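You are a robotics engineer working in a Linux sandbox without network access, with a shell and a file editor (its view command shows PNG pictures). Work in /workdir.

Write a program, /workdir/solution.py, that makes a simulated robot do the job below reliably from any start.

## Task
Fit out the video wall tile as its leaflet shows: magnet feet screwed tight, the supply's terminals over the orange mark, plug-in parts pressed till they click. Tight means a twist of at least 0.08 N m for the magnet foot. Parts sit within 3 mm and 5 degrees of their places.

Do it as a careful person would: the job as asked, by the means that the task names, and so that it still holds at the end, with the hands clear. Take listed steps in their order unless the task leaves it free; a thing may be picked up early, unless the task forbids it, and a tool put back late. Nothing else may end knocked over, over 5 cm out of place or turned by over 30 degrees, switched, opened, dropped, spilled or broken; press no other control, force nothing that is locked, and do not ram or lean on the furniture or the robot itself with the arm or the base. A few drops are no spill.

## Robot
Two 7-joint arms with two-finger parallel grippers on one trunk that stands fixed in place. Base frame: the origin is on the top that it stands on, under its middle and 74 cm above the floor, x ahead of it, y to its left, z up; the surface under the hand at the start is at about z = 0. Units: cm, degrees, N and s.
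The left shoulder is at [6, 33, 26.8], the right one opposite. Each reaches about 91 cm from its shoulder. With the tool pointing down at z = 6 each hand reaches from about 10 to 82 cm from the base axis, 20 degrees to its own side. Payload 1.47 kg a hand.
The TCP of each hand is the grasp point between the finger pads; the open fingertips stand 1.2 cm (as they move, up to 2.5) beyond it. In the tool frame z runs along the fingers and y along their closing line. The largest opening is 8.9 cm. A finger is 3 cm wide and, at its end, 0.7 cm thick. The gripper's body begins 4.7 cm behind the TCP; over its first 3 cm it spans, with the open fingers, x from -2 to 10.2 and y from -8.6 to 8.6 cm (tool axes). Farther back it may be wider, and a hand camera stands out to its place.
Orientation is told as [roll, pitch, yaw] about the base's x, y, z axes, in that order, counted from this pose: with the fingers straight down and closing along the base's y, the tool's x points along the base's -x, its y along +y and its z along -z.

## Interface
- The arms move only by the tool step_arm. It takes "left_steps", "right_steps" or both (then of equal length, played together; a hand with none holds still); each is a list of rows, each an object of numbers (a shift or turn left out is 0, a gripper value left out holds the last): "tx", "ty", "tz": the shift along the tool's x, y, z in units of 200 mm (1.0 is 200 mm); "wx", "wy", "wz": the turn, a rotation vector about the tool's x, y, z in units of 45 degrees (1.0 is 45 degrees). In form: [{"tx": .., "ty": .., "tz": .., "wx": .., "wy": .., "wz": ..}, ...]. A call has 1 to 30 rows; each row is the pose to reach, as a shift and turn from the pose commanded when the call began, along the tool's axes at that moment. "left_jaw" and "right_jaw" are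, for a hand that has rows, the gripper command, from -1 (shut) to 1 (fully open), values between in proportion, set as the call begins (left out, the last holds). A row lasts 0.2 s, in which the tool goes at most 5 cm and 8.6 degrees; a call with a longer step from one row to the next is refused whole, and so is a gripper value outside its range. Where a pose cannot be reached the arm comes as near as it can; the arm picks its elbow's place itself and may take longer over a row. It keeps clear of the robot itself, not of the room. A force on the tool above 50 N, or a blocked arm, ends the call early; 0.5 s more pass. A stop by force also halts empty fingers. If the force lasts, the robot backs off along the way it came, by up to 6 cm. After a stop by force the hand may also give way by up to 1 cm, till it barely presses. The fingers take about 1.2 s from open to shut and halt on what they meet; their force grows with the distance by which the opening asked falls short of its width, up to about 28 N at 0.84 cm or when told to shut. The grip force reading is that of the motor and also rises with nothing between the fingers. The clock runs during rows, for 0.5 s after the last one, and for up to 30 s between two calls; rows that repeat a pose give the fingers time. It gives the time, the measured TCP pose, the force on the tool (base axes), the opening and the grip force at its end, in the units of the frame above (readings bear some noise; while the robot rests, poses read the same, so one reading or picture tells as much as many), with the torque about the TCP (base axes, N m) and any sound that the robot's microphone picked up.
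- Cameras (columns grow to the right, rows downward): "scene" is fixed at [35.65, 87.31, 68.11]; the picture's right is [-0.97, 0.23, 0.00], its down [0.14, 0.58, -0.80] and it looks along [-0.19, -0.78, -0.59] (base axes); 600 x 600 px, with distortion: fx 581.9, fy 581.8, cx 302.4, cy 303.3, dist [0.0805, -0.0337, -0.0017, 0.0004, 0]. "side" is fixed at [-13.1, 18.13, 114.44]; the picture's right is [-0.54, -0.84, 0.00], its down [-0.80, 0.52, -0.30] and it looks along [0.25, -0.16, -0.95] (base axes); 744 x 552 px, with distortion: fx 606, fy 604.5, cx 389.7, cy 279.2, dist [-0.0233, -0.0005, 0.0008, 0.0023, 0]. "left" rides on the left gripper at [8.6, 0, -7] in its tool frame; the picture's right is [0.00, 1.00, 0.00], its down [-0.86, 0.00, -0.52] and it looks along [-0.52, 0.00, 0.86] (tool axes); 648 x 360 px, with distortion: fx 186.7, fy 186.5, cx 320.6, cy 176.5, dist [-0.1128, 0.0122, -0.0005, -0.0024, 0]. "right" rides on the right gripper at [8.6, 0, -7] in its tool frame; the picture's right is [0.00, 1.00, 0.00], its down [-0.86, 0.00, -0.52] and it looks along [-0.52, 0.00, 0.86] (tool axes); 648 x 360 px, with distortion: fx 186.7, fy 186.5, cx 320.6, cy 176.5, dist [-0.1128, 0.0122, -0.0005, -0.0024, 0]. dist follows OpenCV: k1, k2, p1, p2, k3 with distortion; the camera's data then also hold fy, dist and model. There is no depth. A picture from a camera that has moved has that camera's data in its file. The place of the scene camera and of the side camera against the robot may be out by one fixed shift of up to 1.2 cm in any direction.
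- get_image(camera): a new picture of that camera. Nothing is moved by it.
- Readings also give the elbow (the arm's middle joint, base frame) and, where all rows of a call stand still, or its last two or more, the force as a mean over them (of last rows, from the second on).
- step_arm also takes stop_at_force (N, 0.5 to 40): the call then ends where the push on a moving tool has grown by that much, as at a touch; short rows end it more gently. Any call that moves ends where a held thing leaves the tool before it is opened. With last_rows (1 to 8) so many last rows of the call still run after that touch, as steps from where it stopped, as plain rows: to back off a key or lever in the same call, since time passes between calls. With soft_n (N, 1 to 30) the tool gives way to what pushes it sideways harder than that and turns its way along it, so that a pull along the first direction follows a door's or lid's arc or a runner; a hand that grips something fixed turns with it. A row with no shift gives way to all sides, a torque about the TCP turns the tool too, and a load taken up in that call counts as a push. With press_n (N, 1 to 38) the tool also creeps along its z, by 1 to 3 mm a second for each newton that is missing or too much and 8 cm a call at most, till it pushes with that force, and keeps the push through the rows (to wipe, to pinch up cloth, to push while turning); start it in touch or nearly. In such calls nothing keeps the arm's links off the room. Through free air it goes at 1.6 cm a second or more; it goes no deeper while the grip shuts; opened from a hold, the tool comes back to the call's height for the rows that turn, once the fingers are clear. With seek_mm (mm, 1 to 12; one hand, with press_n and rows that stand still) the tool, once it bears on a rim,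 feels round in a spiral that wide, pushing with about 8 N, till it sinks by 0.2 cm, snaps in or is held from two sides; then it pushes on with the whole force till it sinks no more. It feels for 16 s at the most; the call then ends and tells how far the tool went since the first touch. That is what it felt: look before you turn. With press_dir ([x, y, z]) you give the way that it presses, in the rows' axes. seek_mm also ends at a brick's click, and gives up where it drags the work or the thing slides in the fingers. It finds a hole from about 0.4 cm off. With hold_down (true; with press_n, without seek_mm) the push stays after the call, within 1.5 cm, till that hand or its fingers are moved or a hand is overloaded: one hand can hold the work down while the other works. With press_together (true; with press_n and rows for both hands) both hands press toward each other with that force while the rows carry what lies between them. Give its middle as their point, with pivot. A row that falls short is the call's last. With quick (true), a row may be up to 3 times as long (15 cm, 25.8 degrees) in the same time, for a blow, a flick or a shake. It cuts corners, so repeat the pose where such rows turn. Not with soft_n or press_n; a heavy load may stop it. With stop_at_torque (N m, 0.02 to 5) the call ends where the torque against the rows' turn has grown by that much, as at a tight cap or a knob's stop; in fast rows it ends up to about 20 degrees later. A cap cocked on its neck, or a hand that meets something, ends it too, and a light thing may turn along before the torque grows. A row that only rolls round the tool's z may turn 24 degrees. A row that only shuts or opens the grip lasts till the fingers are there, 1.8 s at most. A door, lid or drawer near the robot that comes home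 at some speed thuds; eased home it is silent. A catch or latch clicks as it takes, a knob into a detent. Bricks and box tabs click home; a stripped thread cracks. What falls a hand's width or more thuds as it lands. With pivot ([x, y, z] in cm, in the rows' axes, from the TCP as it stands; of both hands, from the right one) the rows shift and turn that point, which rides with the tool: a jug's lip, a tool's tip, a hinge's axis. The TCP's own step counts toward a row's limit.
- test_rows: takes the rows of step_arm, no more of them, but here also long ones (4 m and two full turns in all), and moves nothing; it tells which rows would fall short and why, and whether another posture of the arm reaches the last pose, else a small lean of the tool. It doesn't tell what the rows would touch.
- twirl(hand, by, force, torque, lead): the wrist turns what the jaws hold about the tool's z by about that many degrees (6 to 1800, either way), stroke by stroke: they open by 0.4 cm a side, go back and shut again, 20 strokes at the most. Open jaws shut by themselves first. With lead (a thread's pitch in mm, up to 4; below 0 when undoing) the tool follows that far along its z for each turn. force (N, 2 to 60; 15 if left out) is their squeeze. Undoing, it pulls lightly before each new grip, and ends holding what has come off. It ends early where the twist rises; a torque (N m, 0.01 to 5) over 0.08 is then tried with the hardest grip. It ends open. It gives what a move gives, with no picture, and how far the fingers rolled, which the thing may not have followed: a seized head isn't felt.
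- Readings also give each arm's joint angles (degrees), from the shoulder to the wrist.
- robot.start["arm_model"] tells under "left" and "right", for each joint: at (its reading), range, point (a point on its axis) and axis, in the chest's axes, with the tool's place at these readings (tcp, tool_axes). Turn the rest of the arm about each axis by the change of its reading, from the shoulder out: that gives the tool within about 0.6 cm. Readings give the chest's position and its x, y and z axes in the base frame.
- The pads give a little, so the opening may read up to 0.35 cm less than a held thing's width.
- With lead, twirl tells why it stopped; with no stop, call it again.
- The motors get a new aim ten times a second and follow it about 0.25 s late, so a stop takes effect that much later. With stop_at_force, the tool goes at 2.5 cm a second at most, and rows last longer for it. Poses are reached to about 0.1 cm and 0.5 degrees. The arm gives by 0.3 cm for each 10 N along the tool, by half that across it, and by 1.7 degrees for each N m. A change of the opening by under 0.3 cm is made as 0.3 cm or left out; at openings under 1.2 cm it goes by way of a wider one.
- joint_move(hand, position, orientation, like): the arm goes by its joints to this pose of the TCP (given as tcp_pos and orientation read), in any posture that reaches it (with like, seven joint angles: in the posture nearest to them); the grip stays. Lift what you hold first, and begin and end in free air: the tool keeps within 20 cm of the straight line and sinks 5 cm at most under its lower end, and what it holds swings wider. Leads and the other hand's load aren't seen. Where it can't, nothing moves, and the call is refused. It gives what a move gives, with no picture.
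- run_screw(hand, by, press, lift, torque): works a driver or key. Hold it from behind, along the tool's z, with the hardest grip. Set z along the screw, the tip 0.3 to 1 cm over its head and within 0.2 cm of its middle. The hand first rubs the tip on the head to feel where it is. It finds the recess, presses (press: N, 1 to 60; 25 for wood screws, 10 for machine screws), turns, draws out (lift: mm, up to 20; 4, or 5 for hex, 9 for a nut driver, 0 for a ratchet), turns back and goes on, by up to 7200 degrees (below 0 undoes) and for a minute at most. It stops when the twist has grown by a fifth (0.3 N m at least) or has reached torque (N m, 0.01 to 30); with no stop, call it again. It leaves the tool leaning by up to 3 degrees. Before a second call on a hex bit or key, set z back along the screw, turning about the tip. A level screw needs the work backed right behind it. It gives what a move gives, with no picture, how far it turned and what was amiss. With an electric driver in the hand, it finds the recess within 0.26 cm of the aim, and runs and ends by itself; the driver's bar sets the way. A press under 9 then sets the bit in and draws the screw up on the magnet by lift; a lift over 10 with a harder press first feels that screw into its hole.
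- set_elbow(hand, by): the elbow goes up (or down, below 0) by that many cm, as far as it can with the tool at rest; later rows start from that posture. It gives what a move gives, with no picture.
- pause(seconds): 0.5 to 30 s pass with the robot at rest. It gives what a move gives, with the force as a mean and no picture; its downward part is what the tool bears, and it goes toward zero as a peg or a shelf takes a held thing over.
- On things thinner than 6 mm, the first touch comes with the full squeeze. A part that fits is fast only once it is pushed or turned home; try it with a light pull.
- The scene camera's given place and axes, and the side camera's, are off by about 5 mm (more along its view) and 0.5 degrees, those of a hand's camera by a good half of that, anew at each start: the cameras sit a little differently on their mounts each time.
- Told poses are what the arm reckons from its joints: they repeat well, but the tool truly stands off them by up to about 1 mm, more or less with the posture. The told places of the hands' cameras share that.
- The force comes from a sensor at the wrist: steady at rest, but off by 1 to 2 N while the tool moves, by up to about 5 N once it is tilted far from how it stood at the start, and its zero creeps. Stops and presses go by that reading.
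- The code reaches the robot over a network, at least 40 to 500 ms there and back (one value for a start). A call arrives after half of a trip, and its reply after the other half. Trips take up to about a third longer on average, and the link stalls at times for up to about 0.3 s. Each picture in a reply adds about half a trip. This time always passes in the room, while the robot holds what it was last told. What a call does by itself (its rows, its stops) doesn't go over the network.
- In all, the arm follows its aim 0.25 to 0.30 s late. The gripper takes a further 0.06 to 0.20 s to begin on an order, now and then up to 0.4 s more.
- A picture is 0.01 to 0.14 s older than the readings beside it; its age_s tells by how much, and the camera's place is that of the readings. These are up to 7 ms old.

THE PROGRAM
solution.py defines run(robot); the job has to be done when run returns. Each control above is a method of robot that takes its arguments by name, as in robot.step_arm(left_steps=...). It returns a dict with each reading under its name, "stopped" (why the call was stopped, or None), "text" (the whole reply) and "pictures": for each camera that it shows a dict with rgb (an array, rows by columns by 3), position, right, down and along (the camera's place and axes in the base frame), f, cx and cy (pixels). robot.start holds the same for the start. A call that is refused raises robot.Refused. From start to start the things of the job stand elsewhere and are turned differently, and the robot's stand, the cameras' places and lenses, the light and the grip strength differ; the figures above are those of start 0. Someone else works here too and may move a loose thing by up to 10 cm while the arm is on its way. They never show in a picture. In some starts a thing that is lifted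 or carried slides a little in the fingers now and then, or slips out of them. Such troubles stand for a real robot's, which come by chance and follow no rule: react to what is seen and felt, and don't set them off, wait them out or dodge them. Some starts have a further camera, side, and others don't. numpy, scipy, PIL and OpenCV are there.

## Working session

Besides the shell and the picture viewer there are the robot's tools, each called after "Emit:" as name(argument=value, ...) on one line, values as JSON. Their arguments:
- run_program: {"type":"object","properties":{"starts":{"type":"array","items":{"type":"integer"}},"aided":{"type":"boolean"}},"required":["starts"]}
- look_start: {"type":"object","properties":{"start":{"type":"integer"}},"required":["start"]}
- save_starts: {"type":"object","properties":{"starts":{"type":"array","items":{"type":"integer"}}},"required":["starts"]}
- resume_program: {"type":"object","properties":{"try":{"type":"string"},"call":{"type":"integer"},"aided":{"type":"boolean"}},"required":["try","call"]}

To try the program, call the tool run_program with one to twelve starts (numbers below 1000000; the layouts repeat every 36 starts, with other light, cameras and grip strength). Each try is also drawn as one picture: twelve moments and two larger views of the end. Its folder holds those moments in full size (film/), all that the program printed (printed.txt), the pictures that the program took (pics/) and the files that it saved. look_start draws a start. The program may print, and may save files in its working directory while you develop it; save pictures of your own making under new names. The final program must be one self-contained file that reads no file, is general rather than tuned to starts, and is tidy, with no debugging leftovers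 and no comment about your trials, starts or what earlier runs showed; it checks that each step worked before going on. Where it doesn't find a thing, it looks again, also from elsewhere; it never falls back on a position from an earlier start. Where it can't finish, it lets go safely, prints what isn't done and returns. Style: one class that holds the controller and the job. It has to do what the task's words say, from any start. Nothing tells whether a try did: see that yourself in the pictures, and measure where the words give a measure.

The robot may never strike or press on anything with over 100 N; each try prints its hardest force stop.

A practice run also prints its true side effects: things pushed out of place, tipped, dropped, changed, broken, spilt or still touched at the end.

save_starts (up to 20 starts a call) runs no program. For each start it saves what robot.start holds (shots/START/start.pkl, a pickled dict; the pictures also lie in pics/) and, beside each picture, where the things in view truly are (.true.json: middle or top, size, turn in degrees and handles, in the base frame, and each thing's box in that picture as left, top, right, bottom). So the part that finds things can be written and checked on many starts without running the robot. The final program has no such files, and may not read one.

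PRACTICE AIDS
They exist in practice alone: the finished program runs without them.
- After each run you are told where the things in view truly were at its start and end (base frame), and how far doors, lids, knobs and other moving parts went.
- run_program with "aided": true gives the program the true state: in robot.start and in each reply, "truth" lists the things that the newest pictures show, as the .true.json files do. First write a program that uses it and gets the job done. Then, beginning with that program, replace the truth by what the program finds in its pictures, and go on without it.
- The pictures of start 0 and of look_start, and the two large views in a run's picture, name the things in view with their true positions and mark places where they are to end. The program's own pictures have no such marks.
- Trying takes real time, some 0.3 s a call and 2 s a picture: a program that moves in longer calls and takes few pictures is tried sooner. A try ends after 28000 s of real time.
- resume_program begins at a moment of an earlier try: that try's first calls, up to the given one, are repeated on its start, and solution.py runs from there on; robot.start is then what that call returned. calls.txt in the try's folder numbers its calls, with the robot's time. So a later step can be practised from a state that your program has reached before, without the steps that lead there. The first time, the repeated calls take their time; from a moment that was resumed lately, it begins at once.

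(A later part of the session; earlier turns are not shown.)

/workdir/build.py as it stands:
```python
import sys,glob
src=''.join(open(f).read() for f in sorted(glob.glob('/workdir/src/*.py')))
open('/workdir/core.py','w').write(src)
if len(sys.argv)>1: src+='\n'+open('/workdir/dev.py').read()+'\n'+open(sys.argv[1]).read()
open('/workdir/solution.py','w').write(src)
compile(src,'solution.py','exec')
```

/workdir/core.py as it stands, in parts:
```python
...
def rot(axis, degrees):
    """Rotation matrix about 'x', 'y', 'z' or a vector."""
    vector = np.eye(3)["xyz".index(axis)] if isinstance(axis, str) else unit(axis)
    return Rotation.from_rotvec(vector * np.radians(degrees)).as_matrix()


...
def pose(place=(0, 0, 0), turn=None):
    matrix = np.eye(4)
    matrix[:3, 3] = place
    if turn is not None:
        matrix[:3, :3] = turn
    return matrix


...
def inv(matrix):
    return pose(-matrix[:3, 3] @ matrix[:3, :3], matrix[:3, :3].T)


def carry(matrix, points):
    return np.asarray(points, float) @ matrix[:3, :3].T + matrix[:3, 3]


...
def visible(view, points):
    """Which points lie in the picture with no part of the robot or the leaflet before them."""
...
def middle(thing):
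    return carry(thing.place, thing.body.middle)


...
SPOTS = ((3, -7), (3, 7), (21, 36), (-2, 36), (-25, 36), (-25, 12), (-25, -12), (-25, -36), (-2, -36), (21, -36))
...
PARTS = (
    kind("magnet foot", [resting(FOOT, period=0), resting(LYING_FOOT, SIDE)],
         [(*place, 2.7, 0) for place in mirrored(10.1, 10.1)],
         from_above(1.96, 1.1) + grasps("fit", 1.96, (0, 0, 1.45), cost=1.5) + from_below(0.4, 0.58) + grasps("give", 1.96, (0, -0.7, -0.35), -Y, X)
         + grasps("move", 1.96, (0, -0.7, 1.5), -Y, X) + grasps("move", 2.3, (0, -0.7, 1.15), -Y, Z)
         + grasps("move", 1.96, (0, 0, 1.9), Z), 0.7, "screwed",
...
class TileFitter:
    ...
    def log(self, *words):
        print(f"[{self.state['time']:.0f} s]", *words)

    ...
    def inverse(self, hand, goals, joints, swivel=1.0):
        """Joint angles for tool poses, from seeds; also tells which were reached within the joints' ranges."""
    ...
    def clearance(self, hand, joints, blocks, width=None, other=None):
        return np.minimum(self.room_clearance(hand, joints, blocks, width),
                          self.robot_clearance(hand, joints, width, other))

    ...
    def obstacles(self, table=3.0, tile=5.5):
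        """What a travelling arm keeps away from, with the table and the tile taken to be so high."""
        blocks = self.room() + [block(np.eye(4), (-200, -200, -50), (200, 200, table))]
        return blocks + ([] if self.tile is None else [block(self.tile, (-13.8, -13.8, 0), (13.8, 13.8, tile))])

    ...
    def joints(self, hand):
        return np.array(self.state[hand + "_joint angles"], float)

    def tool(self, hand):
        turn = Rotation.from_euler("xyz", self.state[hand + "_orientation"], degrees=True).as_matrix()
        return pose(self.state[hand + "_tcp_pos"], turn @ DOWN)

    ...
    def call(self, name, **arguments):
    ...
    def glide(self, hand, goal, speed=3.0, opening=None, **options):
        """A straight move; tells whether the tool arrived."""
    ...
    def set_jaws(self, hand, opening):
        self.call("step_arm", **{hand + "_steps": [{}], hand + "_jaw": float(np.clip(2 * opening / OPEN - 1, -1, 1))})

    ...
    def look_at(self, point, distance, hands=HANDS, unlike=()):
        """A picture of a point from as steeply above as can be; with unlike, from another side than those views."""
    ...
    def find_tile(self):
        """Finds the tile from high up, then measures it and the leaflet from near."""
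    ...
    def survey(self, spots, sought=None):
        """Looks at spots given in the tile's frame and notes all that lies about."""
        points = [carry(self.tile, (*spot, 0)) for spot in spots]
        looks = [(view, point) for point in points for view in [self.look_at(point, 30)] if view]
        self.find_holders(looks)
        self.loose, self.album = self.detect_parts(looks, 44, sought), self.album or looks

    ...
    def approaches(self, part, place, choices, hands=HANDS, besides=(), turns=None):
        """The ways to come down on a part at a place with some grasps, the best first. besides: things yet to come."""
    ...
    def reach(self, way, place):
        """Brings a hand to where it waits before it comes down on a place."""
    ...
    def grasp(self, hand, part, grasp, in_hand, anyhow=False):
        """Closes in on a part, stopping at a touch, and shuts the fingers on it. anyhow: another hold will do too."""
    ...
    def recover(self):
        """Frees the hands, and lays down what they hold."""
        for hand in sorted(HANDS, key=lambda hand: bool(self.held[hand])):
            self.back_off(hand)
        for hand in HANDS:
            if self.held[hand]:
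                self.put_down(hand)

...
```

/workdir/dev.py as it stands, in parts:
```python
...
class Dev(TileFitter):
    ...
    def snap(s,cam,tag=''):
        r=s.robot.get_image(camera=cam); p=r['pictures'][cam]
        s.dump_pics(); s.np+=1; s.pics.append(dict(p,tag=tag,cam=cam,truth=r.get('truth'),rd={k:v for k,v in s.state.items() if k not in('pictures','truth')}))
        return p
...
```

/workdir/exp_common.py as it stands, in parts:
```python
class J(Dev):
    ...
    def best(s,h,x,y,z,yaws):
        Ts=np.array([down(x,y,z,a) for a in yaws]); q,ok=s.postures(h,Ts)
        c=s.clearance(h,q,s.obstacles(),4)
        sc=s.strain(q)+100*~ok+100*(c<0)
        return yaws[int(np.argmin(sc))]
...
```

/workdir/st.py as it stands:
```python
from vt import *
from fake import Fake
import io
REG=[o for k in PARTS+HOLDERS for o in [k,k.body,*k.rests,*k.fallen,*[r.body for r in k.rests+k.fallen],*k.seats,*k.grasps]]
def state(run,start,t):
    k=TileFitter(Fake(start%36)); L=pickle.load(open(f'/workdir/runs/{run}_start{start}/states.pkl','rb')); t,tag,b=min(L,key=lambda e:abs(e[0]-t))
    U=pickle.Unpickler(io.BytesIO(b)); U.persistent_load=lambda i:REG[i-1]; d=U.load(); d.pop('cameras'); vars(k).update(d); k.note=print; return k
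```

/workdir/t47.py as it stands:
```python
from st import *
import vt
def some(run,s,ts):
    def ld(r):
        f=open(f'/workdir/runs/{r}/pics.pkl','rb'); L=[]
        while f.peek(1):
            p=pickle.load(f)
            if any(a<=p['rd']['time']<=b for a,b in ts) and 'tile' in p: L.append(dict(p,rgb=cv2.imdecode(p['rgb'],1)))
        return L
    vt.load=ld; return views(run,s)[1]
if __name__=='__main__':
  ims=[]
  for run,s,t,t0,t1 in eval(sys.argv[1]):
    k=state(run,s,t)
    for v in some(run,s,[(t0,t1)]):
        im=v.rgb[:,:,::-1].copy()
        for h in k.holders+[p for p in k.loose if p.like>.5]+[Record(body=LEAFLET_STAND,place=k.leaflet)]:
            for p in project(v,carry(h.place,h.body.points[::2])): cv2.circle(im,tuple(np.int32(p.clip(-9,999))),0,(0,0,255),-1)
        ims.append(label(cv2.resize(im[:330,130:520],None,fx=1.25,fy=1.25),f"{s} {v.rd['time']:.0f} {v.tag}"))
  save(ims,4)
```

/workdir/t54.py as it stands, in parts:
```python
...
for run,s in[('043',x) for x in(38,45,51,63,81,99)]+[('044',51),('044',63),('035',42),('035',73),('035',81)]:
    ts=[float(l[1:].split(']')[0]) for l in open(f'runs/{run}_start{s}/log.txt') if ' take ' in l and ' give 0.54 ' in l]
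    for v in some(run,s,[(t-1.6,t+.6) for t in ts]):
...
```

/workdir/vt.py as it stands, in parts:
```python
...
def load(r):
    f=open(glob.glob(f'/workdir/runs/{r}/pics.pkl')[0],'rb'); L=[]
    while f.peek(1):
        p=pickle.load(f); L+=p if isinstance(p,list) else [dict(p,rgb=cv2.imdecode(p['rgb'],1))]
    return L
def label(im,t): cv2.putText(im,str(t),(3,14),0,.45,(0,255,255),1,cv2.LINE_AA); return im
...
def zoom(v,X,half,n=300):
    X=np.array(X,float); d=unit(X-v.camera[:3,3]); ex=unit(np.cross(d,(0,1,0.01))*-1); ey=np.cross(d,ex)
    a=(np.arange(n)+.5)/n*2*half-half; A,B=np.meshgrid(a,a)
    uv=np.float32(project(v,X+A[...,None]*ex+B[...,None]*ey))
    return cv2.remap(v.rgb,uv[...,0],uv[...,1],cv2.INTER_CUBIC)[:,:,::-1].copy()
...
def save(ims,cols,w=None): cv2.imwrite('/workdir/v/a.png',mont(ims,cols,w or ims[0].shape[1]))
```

View /workdir/runs/045_start122/film.png

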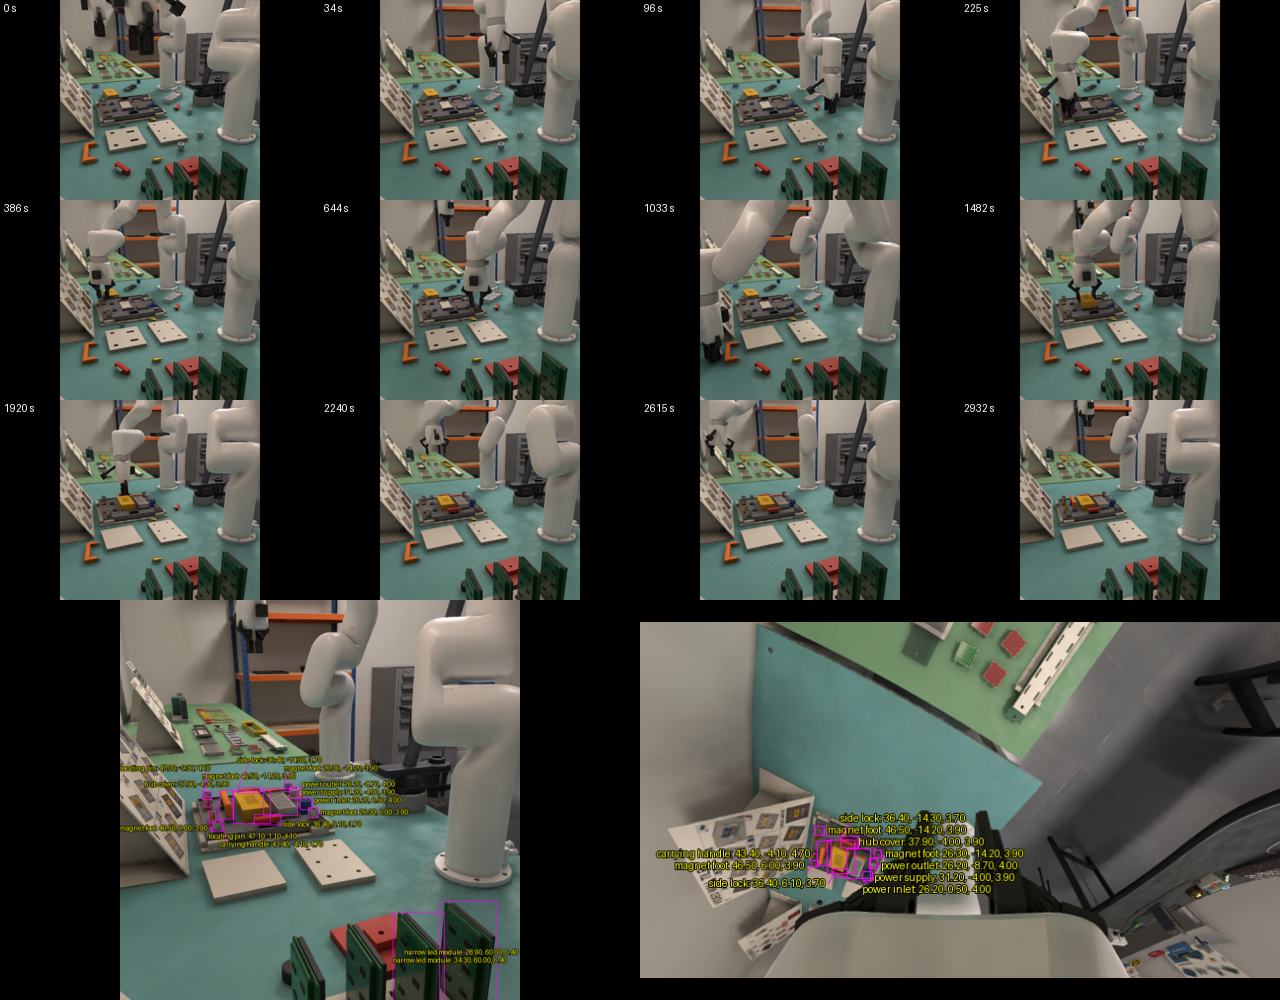

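```bash
cd /workdir; export OMP_NUM_THREADS=1 OPENBLAS_NUM_THREADS=1; cat > t55.py <<'E'
from t47 import *
V=some('045',122,[(760,870)]); ims=[]
for v in V:
    T=[(t['name'],np.round(t['centre'],1),t['tilt']) for t in v.truth or [] if t['name'] in('lock holder','magnet foot') and t['centre'][1]>8]
    print(round(v.rd['time']),v.tag,v.hand,T)
    X=np.array([44,19,1.])
    if visible(v,X[None])[0]: ims.append(label(zoom(v,X,13,300),f"{v.rd['time']:.0f} {v.tag}"))
save(ims,4)
E
python3 t55.py
```

```text
760 examine left [('magnet foot', array([42.7, 13.3,  1.2]), 0), ('lock holder', array([43.5, 23. ,  0.7]), 0)]
765 examine left [('magnet foot', array([42.7, 13.3,  1.2]), 0), ('lock holder', array([43.5, 23. ,  0.7]), 0)]
776 take left [('magnet foot', array([42.7, 13.3,  1.2]), 0), ('lock holder', array([43.5, 23. ,  0.7]), 0)]
800 see_again right [('magnet foot', array([43.6, 14.2, -1.4]), 1)]
805 see_again right [('magnet foot', array([44. , 14.2, -1.3]), 4)]
810 see_again right [('magnet foot', array([44.1, 14. , -1.4]), 1), ('lock holder', array([43.5, 23. ,  0.7]), 0)]
815 see_again right [('magnet foot', array([44.7, 14.5, -1.5]), 0)]
825 see_again right [('magnet foot', array([45.8, 14.8, -1.5]), 1)]
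829 see_again right [('magnet foot', array([46.2, 15.1, -1.6]), 1)]
834 see_again right [('magnet foot', array([46.8, 15.3, -1.5]), 0)]
839 see_again right [('magnet foot', array([47.5, 15.8, -1.5]), 0)]
844 see_again right [('magnet foot', array([48.4, 16.3, -1.5]), 0)]
849 see_again right [('magnet foot', array([49. , 16.7, -1.5]), 0)]
856 examine right []
864 examine right []
869 examine right []
```

View /workdir/v/a.png

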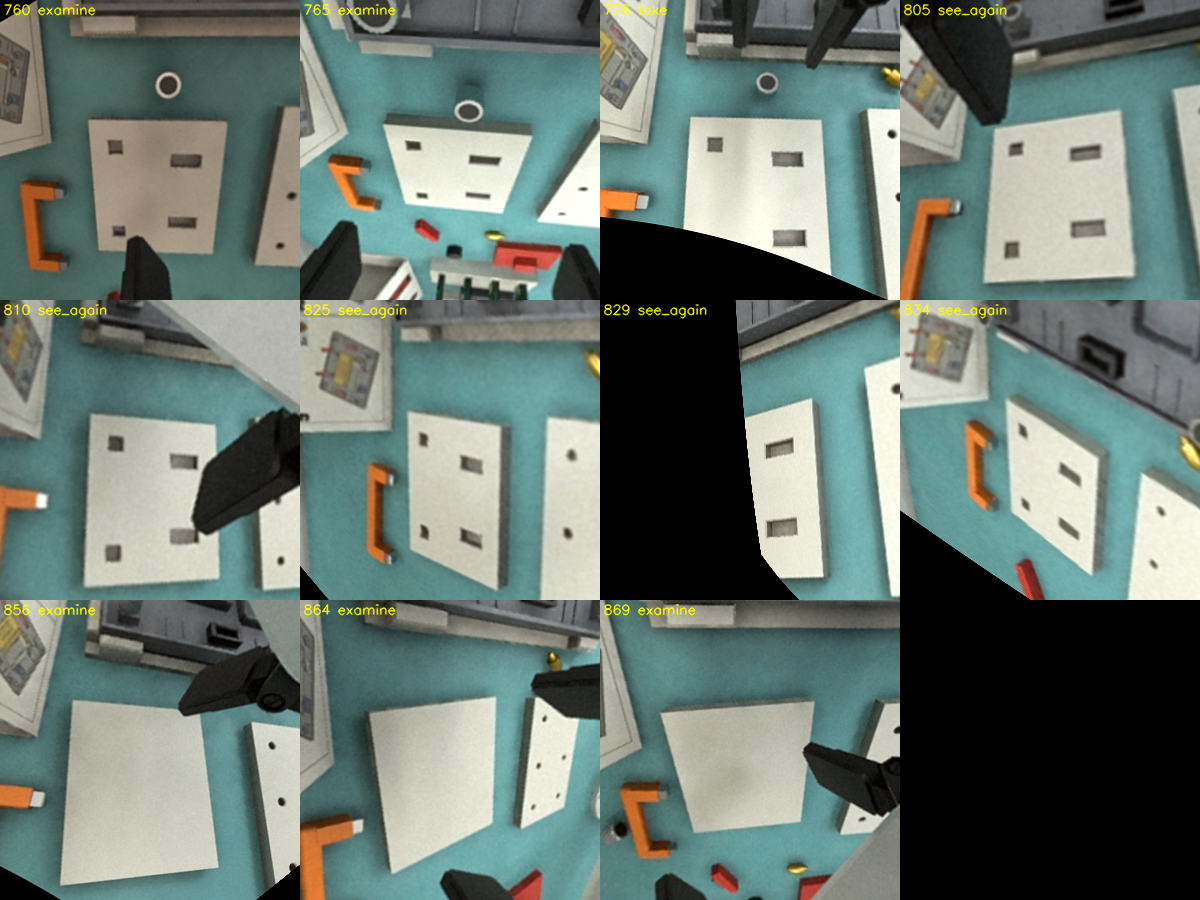

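```bash
cd /workdir; grep -H "DROP magnet foot" runs/*/log.txt | sed 's/runs\///; s/\/log.txt//; s/DROP magnet foot//; s/array//; s/  */ /g' | cut -c1-110 | awk '{print}' | tail -120
```

```text
041_start40:[141] [21.3 0.9 9.8] tilt 0 -> ([18.8, 8.0, 1.0], 90) 
041_start40:[224] [14.3 11.8 6.8] tilt 5 -> ([16.5, 11.1, 1.2], 180) 
041_start40:[404] [18.9 -1.2 9.7] tilt 117 -> ([15.0, 0.3, 1.0], 90) 
041_start40:[448] [13.8 -3.6 7.2] tilt 90 -> ([13.9, -3.5, 1.0], 90) 
041_start40:[668] [ 41.5 -19.1 7.3] tilt 1 -> ([41.6, -19.1, 4.3], 0) TILE
041_start40:[810] [38.5 28.6 30.3] tilt 57 -> ([41.2, 35.0, 1.2], 180) 
041_start40:[870] [37.6 6.9 15. ] tilt 90 -> ([24.9, 22.2, 2.5], 180) 
041_start45:[137] [ 21.3 -23.8 7.3] tilt 0 -> ([21.4, -23.9, 4.3], 0) TILE
041_start45:[268] [ 41.6 -43.8 7.4] tilt 0 -> ([41.6, -43.7, 4.6], 0) TILE
041_start45:[405] [ 10.8 -12.4 7.5] tilt 90 -> ([4.9, -12.6, 1.0], 90) 
041_start45:[491] [ 38.2 -16.2 12.4] tilt 66 -> ([33.2, -17.9, 1.0], 90) 
041_start45:[651] [ 23.1 -41.1 8.8] tilt 0 -> ([20.7, -41.8, 3.4], 90) TILE
041_start46:[164] [24.9 6.8 10.2] tilt 40 -> ([29.4, 12.1, 3.6], 180) TILE
041_start46:[245] [49.3 37.5 8.5] tilt 3 -> ([54.7, 38.8, 1.2], 180) 
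041_start46:[412] [23. 47.9 8.5] tilt 12 -> ([21.0, 44.7, 1.2], 180) 
041_start46:[466] [44.5 41.8 10.1] tilt 143 -> ([43.3, 58.0, 1.0], 90) 
041_start46:[797] [46. 48.1 9.5] tilt 49 -> ([45.1, 48.7, 1.2], 180) 
041_start46:[842] [43.1 38.6 9.9] tilt 151 -> ([45.6, 27.1, 1.0], 90) 
041_start46:[1117] [14.8 7.9 11.1] tilt 153 -> ([15.7, 7.2, 1.2], 180) 
041_start46:[1166] [15.5 1.6 8.4] tilt 156 -> ([16.1, 1.2, 1.2], 180) 
041_start48:[109] [28.1 8.7 12.3] tilt 0 -> ([28.0, 8.9, 3.3], 42) TILE
041_start48:[179] [21.4 19.3 11.5] tilt 90 -> ([19.4, 19.9, 1.2], 180) 
041_start48:[420] [35.1 24.5 8. ] tilt 9 -> ([36.8, 23.6, 1.0], 90) 
041_start48:[462] [16.2 -3.8 7. ] tilt 90 -> ([18.6, -1.5, 1.0], 90) 
041_start48:[645] [45.7 28.7 8.9] tilt 0 -> ([43.3, 29.4, 2.2], 41) 
041_start48:[702] [47.5 16.3 10.6] tilt 28 -> ([43.6, 19.0, 1.2], 180) 
041_start51:[146] [21.4 -4.2 9.9] tilt 0 -> ([20.8, -6.8, 3.4], 90) TILE
041_start51:[231] [15.1 3.5 9.7] tilt 40 -> ([13.9, 3.4, 1.0], 90) 
041_start51:[445] [12.5 3.1 12.8] tilt 0 -> ([12.3, 3.2, -1.4], 1) 
041_start51:[507] [22.9 -4.2 10.5] tilt 40 -> ([21.0, -6.7, 3.4], 90) TILE
041_start51:[609] [37.7 1. 15. ] tilt 90 -> ([35.0, 4.3, 1.2], 180) 
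041_start51:[1054] [32.5 3.9 11.9] tilt 120 -> ([30.7, 6.8, 0.9], 41) 
041_start57:[143] [48.5 22.6 12.2] tilt 41 -> ([52.8, 29.4, -1.4], 0) 
041_start57:[210] [46.7 -9.2 9.8] tilt 0 -> ([46.6, -9.1, 4.3], 0) TILE
041_start57:[407] [23.9 19.4 9.1] tilt 1 -> ([24.9, 17.6, 1.0], 90) 
041_start57:[457] [16.2 -2.3 6.9] tilt 90 -> ([19.8, -6.0, 1.2], 180) 
041_start63:[118] [26.5 -9. 7.4] tilt 0 -> ([23.9, -17.3, 1.0], 90) 
041_start63:[355] [ 18.9 -11.9 7.8] tilt 90 -> ([19.0, -12.0, 1.2], 180) 
041_start63:[597] [24.5 12.5 14.1] tilt 40 -> ([16.6, 16.7, 1.2], 180) 
041_start63:[653] [22.8 15.7 9.8] tilt 153 -> ([21.5, 15.9, 1.2], 180) 
041_start63:[868] [ 32. -22.8 18.2] tilt 61 -> ([46.8, 17.4, 1.2], 0) 
041_start63:[959] [49. 3.1 12.9] tilt 40 -> ([51.3, 0.5, 1.0], 90) 
041_start80:[145] [26.4 -2.3 10.5] tilt 40 -> ([22.8, 2.6, -1.4], 1) 
041_start80:[200] [26.4 -3.9 9.8] tilt 0 -> ([26.4, -3.9, 4.3], 0) TILE
041_start80:[451] [44. 23.4 21.9] tilt 140 -> ([48.8, 23.1, 1.0], 90) 
041_start80:[498] [37.4 15.2 9.6] tilt 60 -> ([27.2, 8.8, 1.2], 180) 
041_start80:[816] [39. 3.9 13.8] tilt 40 -> ([45.1, 3.6, 1.0], 90) 
041_start80:[876] [30.5 7.7 7.8] tilt 87 -> ([27.2, 8.8, 1.2], 180) 
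042_start40:[141] [17.1 -6.7 7.8] tilt 1 -> ([6.8, -16.6, 1.0], 90) 
042_start40:[304] [18.6 6. 7.5] tilt 9 -> ([17.2, 5.6, 1.0], 90) 
042_start40:[821] [24.3 3.5 8. ] tilt 0 -> ([23.9, 7.9, -1.5], 1) 
042_start40:[1682] [34. 13.1 8.1] tilt 35 -> ([32.2, 6.6, 1.0], 90) 
042_start48:[143] [35.2 37. 5.3] tilt 115 -> ([33.1, 37.0, 1.2], 180) 
042_start48:[288] [36.5 17.2 7.3] tilt 145 -> ([34.5, 27.0, 1.0], 90) 
042_start48:[789] [23.7 -8.7 8.7] tilt 83 -> ([20.2, -9.1, 1.0], 90) 
042_start48:[972] [46.6 -9. 7.3] tilt 0 -> ([46.6, -9.1, 4.3], 0) TILE
042_start48:[1271] [21.6 6.8 7.7] tilt 0 -> ([21.7, 6.9, 1.2], 0) 
042_start48:[1392] [26.4 11.3 7.3] tilt 0 -> ([26.5, 11.1, 4.3], 0) TILE
042_start51:[156] [21.4 -4.2 7.3] tilt 0 -> ([21.7, -3.6, 4.2], 27) TILE
042_start51:[360] [46.5 1. 7.4] tilt 0 -> ([45.5, 2.8, 1.0], 90) 
042_start51:[878] [23.5 21.7 5.4] tilt 0 -> ([20.3, 29.0, -1.5], 1) 
042_start51:[1009] [19. 4.1 7.8] tilt 1 -> ([19.5, 3.0, 1.2], 180) 
042_start51:[1186] [32.9 -1.1 12.2] tilt 109 -> ([35.6, 9.8, 2.0], 90) 
042_start80:[142] [21.9 -8.2 7.9] tilt 0 -> ([20.4, -7.8, 0.9], 41) 
042_start80:[288] [20.7 -6.7 7.6] tilt 42 -> ([19.2, -5.2, 1.2], 180) 
042_start80:[563] [27.4 1.8 7.5] tilt 0 -> ([27.5, 1.8, 1.2], 0) 
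042_start80:[717] [46.6 -3.9 7.4] tilt 0 -> ([46.6, -3.9, 4.3], 0) TILE
042_start80:[1178] [46.7 -4. 7.3] tilt 0 -> ([46.6, -3.9, 4.3], 0) TILE
043_start38:[135] [26.3 1.2 7.4] tilt 0 -> ([26.4, 1.1, 4.3], 0) TILE
043_start38:[331] [ 26.3 -19. 7.4] tilt 0 -> ([24.7, -26.8, 1.0], 90) 
043_start38:[569] [46.6 1.2 6.1] tilt 0 -> ([46.6, 1.1, 4.3], 0) TILE
043_start38:[701] [17.7 9.1 5. ] tilt 10 -> ([17.1, 7.7, 1.0], 90) 
043_start45:[142] [ 21.9 -21.9 6.1] tilt 12 -> ([22.0, -18.5, 1.2], 180) 
043_start45:[318] [ 41.9 -18.7 5.9] tilt 0 -> ([42.0, -18.8, -1.4], 1) 
043_start45:[370] [ 22.5 -27.1 8.4] tilt 0 -> ([21.4, -26.3, 3.6], 180) TILE
043_start45:[823] [ 29.8 -11.4 4.2] tilt 28 -> ([31.6, -11.7, 0.9], 42) 
043_start51:[170] [21.5 -4.1 7.4] tilt 0 -> ([21.4, -3.9, 4.3], 0) TILE
043_start51:[445] [ 41.8 -24.2 7.3] tilt 0 -> ([41.6, -24.2, 4.3], 0) TILE
043_start51:[732] [37.3 11.5 5.6] tilt 0 -> ([43.1, 10.8, 2.3], 90) 
043_start63:[195] [ 39.2 -14. 6.5] tilt 72 -> ([38.4, -15.4, 1.2], 180) 
043_start63:[372] [15.8 19.3 6. ] tilt 17 -> ([14.0, 19.1, 1.0], 90) 
043_start63:[571] [46.5 11.3 7.3] tilt 0 -> ([46.6, 11.1, 4.3], 0) TILE
043_start63:[766] [26.4 11.2 7.3] tilt 0 -> ([26.4, 11.1, 4.3], 0) TILE
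043_start81:[122] [ 42. -19. 5.9] tilt 0 -> ([42.0, -18.9, -1.3], 4) 
043_start81:[174] [ 21.4 -23.9 7.3] tilt 0 -> ([21.4, -23.9, 4.3], 0) TILE
043_start81:[700] [ 13.6 -12. 4.5] tilt 90 -> ([13.8, -12.1, 1.0], 90) 
043_start99:[126] [16.3 -5.4 4.3] tilt 0 -> ([16.4, -5.7, -1.6], 1) 
043_start99:[181] [46.7 11.1 7.4] tilt 0 -> ([46.6, 11.1, 4.3], 0) TILE
043_start99:[308] [18.4 10.9 7.8] tilt 0 -> ([17.2, 10.0, 1.0], 90) 
043_start99:[548] [49. 1.6 8.2] tilt 0 -> ([51.6, 1.8, 1.5], 148) 
```

```bash
cd /workdir; export OMP_NUM_THREADS=1 OPENBLAS_NUM_THREADS=1; cat > t56.py <<'E'
import pickle,glob,sys,numpy as np
for d in sys.argv[1:]:
    f=open(f'runs/{d}/pics.pkl','rb'); S=[]; last=0
    while f.peek(1):
        p=pickle.load(f); last=p['rd']['time']
        for t in p.get('truth') or []:
            if t['name']=='magnet foot' and t['centre'][2]<0: S.append((round(last),*np.round(t['centre'],1),t['tilt']))
    if S: print(d,'end',round(last),len(S),[tuple(map(float,x)) for x in S[::max(1,len(S)//4)]+S[-1:]])
E
python3 t56.py 041_start51 041_start57 041_start80 042_start40 042_start51 043_start45 043_start81 043_start99 $(cd runs; ls -d 045_*); grep -H "LOST" runs/04[45]*/log.txt | sed 's/runs\///; s/\/log.txt//; s/array//g; s/  */ /g; s/stopped (\(.\).*/\1/' | cut -c1-120
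```

```text
041_start51 end 1250 67 [(445.0, 12.3, 3.2, -1.4, 1.0), (658.0, 14.4, -28.0, -3.2, 175.0), (824.0, 14.4, -57.7, -3.3, 175.0), (1105.0, 15.0, 28.7, -3.3, 175.0), (1240.0, 15.6, 39.5, -3.3, 175.0), (1250.0, 15.6, 35.6, -3.3, 175.0)]
041_start57 end 1010 63 [(143.0, 52.8, 29.4, -1.4, 0.0), (407.0, -139.0, 67.4, -73.0, 90.0), (704.0, -139.0, 67.4, -73.0, 90.0), (853.0, -139.0, 67.4, -73.0, 90.0), (1001.0, -139.0, 67.4, -73.0, 90.0), (1010.0, -139.0, 67.4, -73.0, 90.0)]
041_start80 end 1043 7 [(145.0, 22.8, 2.6, -1.4, 1.0), (150.0, 22.9, 2.5, -0.6, 4.0), (159.0, 23.1, 3.7, -1.5, 0.0), (181.0, 23.8, 7.5, -1.5, 0.0), (200.0, 25.3, 10.6, -1.5, 0.0), (205.0, 25.8, 11.3, -1.5, 0.0), (213.0, 26.8, 12.5, -1.5, 0.0), (213.0, 26.8, 12.5, -1.5, 0.0)]
042_start40 end 1750 66 [(821.0, 23.9, 7.9, -1.5, 1.0), (943.0, 17.3, 7.9, -0.6, 5.0), (1165.0, 17.6, 10.1, -0.6, 5.0), (1310.0, 17.7, 11.6, -0.6, 5.0), (1473.0, 17.6, 13.3, -0.6, 5.0), (1481.0, 17.6, 13.4, -0.6, 5.0)]
042_start51 end 2002 89 [(878.0, 20.3, 29.0, -1.5, 1.0), (1146.0, 14.2, 21.3, -2.4, 5.0), (1531.0, 14.2, 21.2, -2.4, 5.0), (1742.0, 14.2, 21.1, -2.4, 5.0), (2002.0, 14.2, 21.1, -2.4, 5.0), (2002.0, 14.2, 21.1, -2.4, 5.0)]
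043_start45 end 3787 260 [(318.0, 42.0, -18.8, -1.4, 1.0), (989.0, 17.9, -47.7, -0.9, 80.0), (1988.0, 17.9, -47.7, -0.9, 80.0), (2862.0, 17.9, -47.7, -0.9, 80.0), (3787.0, 17.9, -47.7, -0.8, 80.0)]
043_start81 end 4006 10 [(122.0, 42.0, -18.9, -1.3, 4.0), (138.0, 41.5, -18.1, -1.4, 0.0), (174.0, 37.8, -17.1, -1.4, 1.0), (199.0, 36.6, -16.0, -1.5, 0.0), (211.0, 36.6, -15.2, -1.4, 1.0), (225.0, 36.1, -14.4, -1.5, 0.0)]
043_start99 end 4692 309 [(126.0, 16.4, -5.7, -1.6, 1.0), (1068.0, 20.8, -0.5, -2.4, 5.0), (2163.0, 20.8, 0.0, -2.4, 5.0), (3143.0, 20.8, 0.0, -2.4, 5.0), (4094.0, 20.8, 0.0, -2.4, 5.0), (4094.0, 20.8, 0.0, -2.4, 5.0)]
045_start122 end 2904 10 [(800.0, 43.6, 14.2, -1.4, 1.0), (810.0, 44.1, 14.0, -1.4, 1.0), (825.0, 45.8, 14.8, -1.5, 1.0), (834.0, 46.8, 15.3, -1.5, 0.0), (844.0, 48.4, 16.3, -1.5, 0.0), (849.0, 49.0, 16.7, -1.5, 0.0)]
045_start113:[327] LOST in joint_move [([-32.69, -49.42, 38.79]), ([13.42, -5.55, 7.33])] l
045_start113:[1084] LOST in step_arm [([ 37.49, -18.86, 6.63]), ([23.1 , 62.45, 38.79])] stopped in row 1 (right hand): 
045_start119:[324] LOST in step_arm [([33.94, 22.54, 4.84]), ([-32.54, 49.52, 38.84])] stopped in row 7 (right hand): th
045_start119:[449] LOST in joint_move [([-32.55, -49.41, 38.79]), ([54.34, 6.45, 7.92])] l
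045_start119:[641] LOST in joint_move [([-32.63, -49.47, 38.83]), ([ 26.62, -29.11, 10.49])] l
045_start121:[1852] LOST in joint_move [([ 44.92, -45.39, 8.11]), ([23. , 62.4 , 38.73])] r
045_start122:[787] LOST in joint_move [([ 22.98, -62.4 , 38.73]), ([42.52, 13.35, 8.91])] l
045_start122:[2217] LOST in joint_move [([ 22.96, -62.43, 38.83]), ([ 41.5 , -20.96, 7.23])] l
045_start124:[1024] LOST in joint_move [([ 36.77, -18.81, 8.92]), ([-32.58, 49.35, 38.82])] r
045_start124:[1213] LOST in joint_move [([12.03, 11.87, 5.54]), ([-32.53, 49.51, 38.82])] r
045_start124:[1652] LOST in joint_move [([ 43.1 , -39.64, 6.13]), ([23.06, 62.35, 38.83])] r
045_start125:[541] LOST in step_arm [([23.35, 18.36, 6.91]), ([-32.53, 49.38, 38.79])] stopped in row 4 (right hand): th
045_start125:[2213] LOST in joint_move [([ 22.99, -62.51, 38.79]), ([47.01, 6.28, 8.94])] l
045_start126:[209] LOST in joint_move [([34.33, 19.45, 6.9 ]), ([22.95, 62.44, 38.84])] r
045_start126:[1508] LOST in joint_move [([ 47.82, -44.58, 5.28]), ([23.01, 62.45, 38.81])] r
045_start126:[1562] LOST in joint_move [([ 47.82, -26.61, 6.95]), ([-32.53, 49.61, 38.78])] r
045_start128:[388] LOST in joint_move [([-32.69, -49.41, 38.77]), ([41.92, 18.79, 7.2 ])] l
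045_start128:[2014] LOST in joint_move [([-32.67, -49.31, 38.84]), ([ 12.43, -10.94, 9.08])] l
045_start128:[2418] LOST in joint_move [([ 23.06, -62.43, 38.8 ]), ([36.73, 8.73, 10.35])] l
```

```bash
cd /workdir; cat > job5.py <<'E'
class T(Dev):
    def conditions(s):
        return [(0,.7,2.2),(15,2.2,5.5)]
    def run(s):
        R=np.random.default_rng(int(abs(s.state['left_tcp_pos'][0]*1000+s.cameras['left'].optics['focal'][0]*100)))
        s.find_tile(); s.survey(SPOTS); made=PARTS[0]; n=0
        for thing in [t for t in s.loose if t.kind is made and t.rest is made.rests[0] and t.like>.6][:4]:
            try:
                s.recover()
                v=s.look_at(middle(thing),19)
                T=[t for t in s.pics[-1]['truth'] or [] if t['name']==made.name and t['tilt']<3 and abs(t['centre'][2]-1.2)<.15]
                t=min(T,key=lambda t:np.linalg.norm(middle(thing)-t['centre']),default=None)
                if t is None or np.linalg.norm(middle(thing)-t['centre'])>3: continue
                thing.place=pose((*t['centre'][:2],0)); ways=s.approaches(thing,thing.place,[g for g in made.grasps if g.use=='fit'])
                if not ways: continue
                way=ways[0]; h=way.hand; s.set_jaws(h,way.opening); s.reach(way,thing.place); s.grasp(h,thing,way.grasp,inv(way.pose))
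                C=s.conditions(); tilt,lo,hi=C[n%len(C)]; n+=1; up=R.uniform(lo,hi); c=pose(middle(thing))
                start=s.tool(h); s.glide(h,pose((0,0,min(up,1.2)))@start,.4); best=None
                for sg in (1,-1):
                    G=pose((0,0,up))@c@pose(turn=rot(start[:3,1],sg*tilt))@inv(c)@start
                    q,ok=s.inverse(h,G,[s.joints(h)]); cl=s.clearance(h,q,s.obstacles(-2,2))[0] if ok[0] else -9
                    if best is None or cl>best[0]: best=(cl,G)
                s.glide(h,best[1] if best[0]>.5 else pose((0,0,up))@start,1)
                P=s.tool(h)@thing.in_hand; c=carry(P,thing.body.middle); s.held[h]=None
                s.set_jaws(h,thing.width+1.5); s.call('pause',seconds=1.5); s.glide(h,pose((0,0,5))@s.tool(h)); s.snap(h,'drop')
                old=[middle(x) for x in s.loose if x.kind is made]
                T=[t for t in s.pics[-1]['truth'] or [] if t['name']==made.name and not any(np.linalg.norm(o-t['centre'])<.9 for o in old)]
                t=min(T,key=lambda t:np.linalg.norm((t['centre']-c)[:2]),default=None)
                s.log('DROP tilt',round(np.degrees(np.arccos(P[2,2].clip(-1,1)))),'fall %.1f'%(c[2]-1.15),'->',t and '%.1f z %.1f tilt %d'%(np.linalg.norm((t['centre']-c)[:2]),t['centre'][2],t['tilt']))
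                if t: thing.place=pose(np.array(t['centre'])-(0,0,1.15)); s.loose.append(thing)
            except Setback as e: s.log(e)
def run(robot):
    s=T(robot)
    try: s.run()
    except Exception:
        import traceback; s.log(traceback.format_exc()); print('EXC')
E
python3 build.py job5.py
```

```text
(no output)
```

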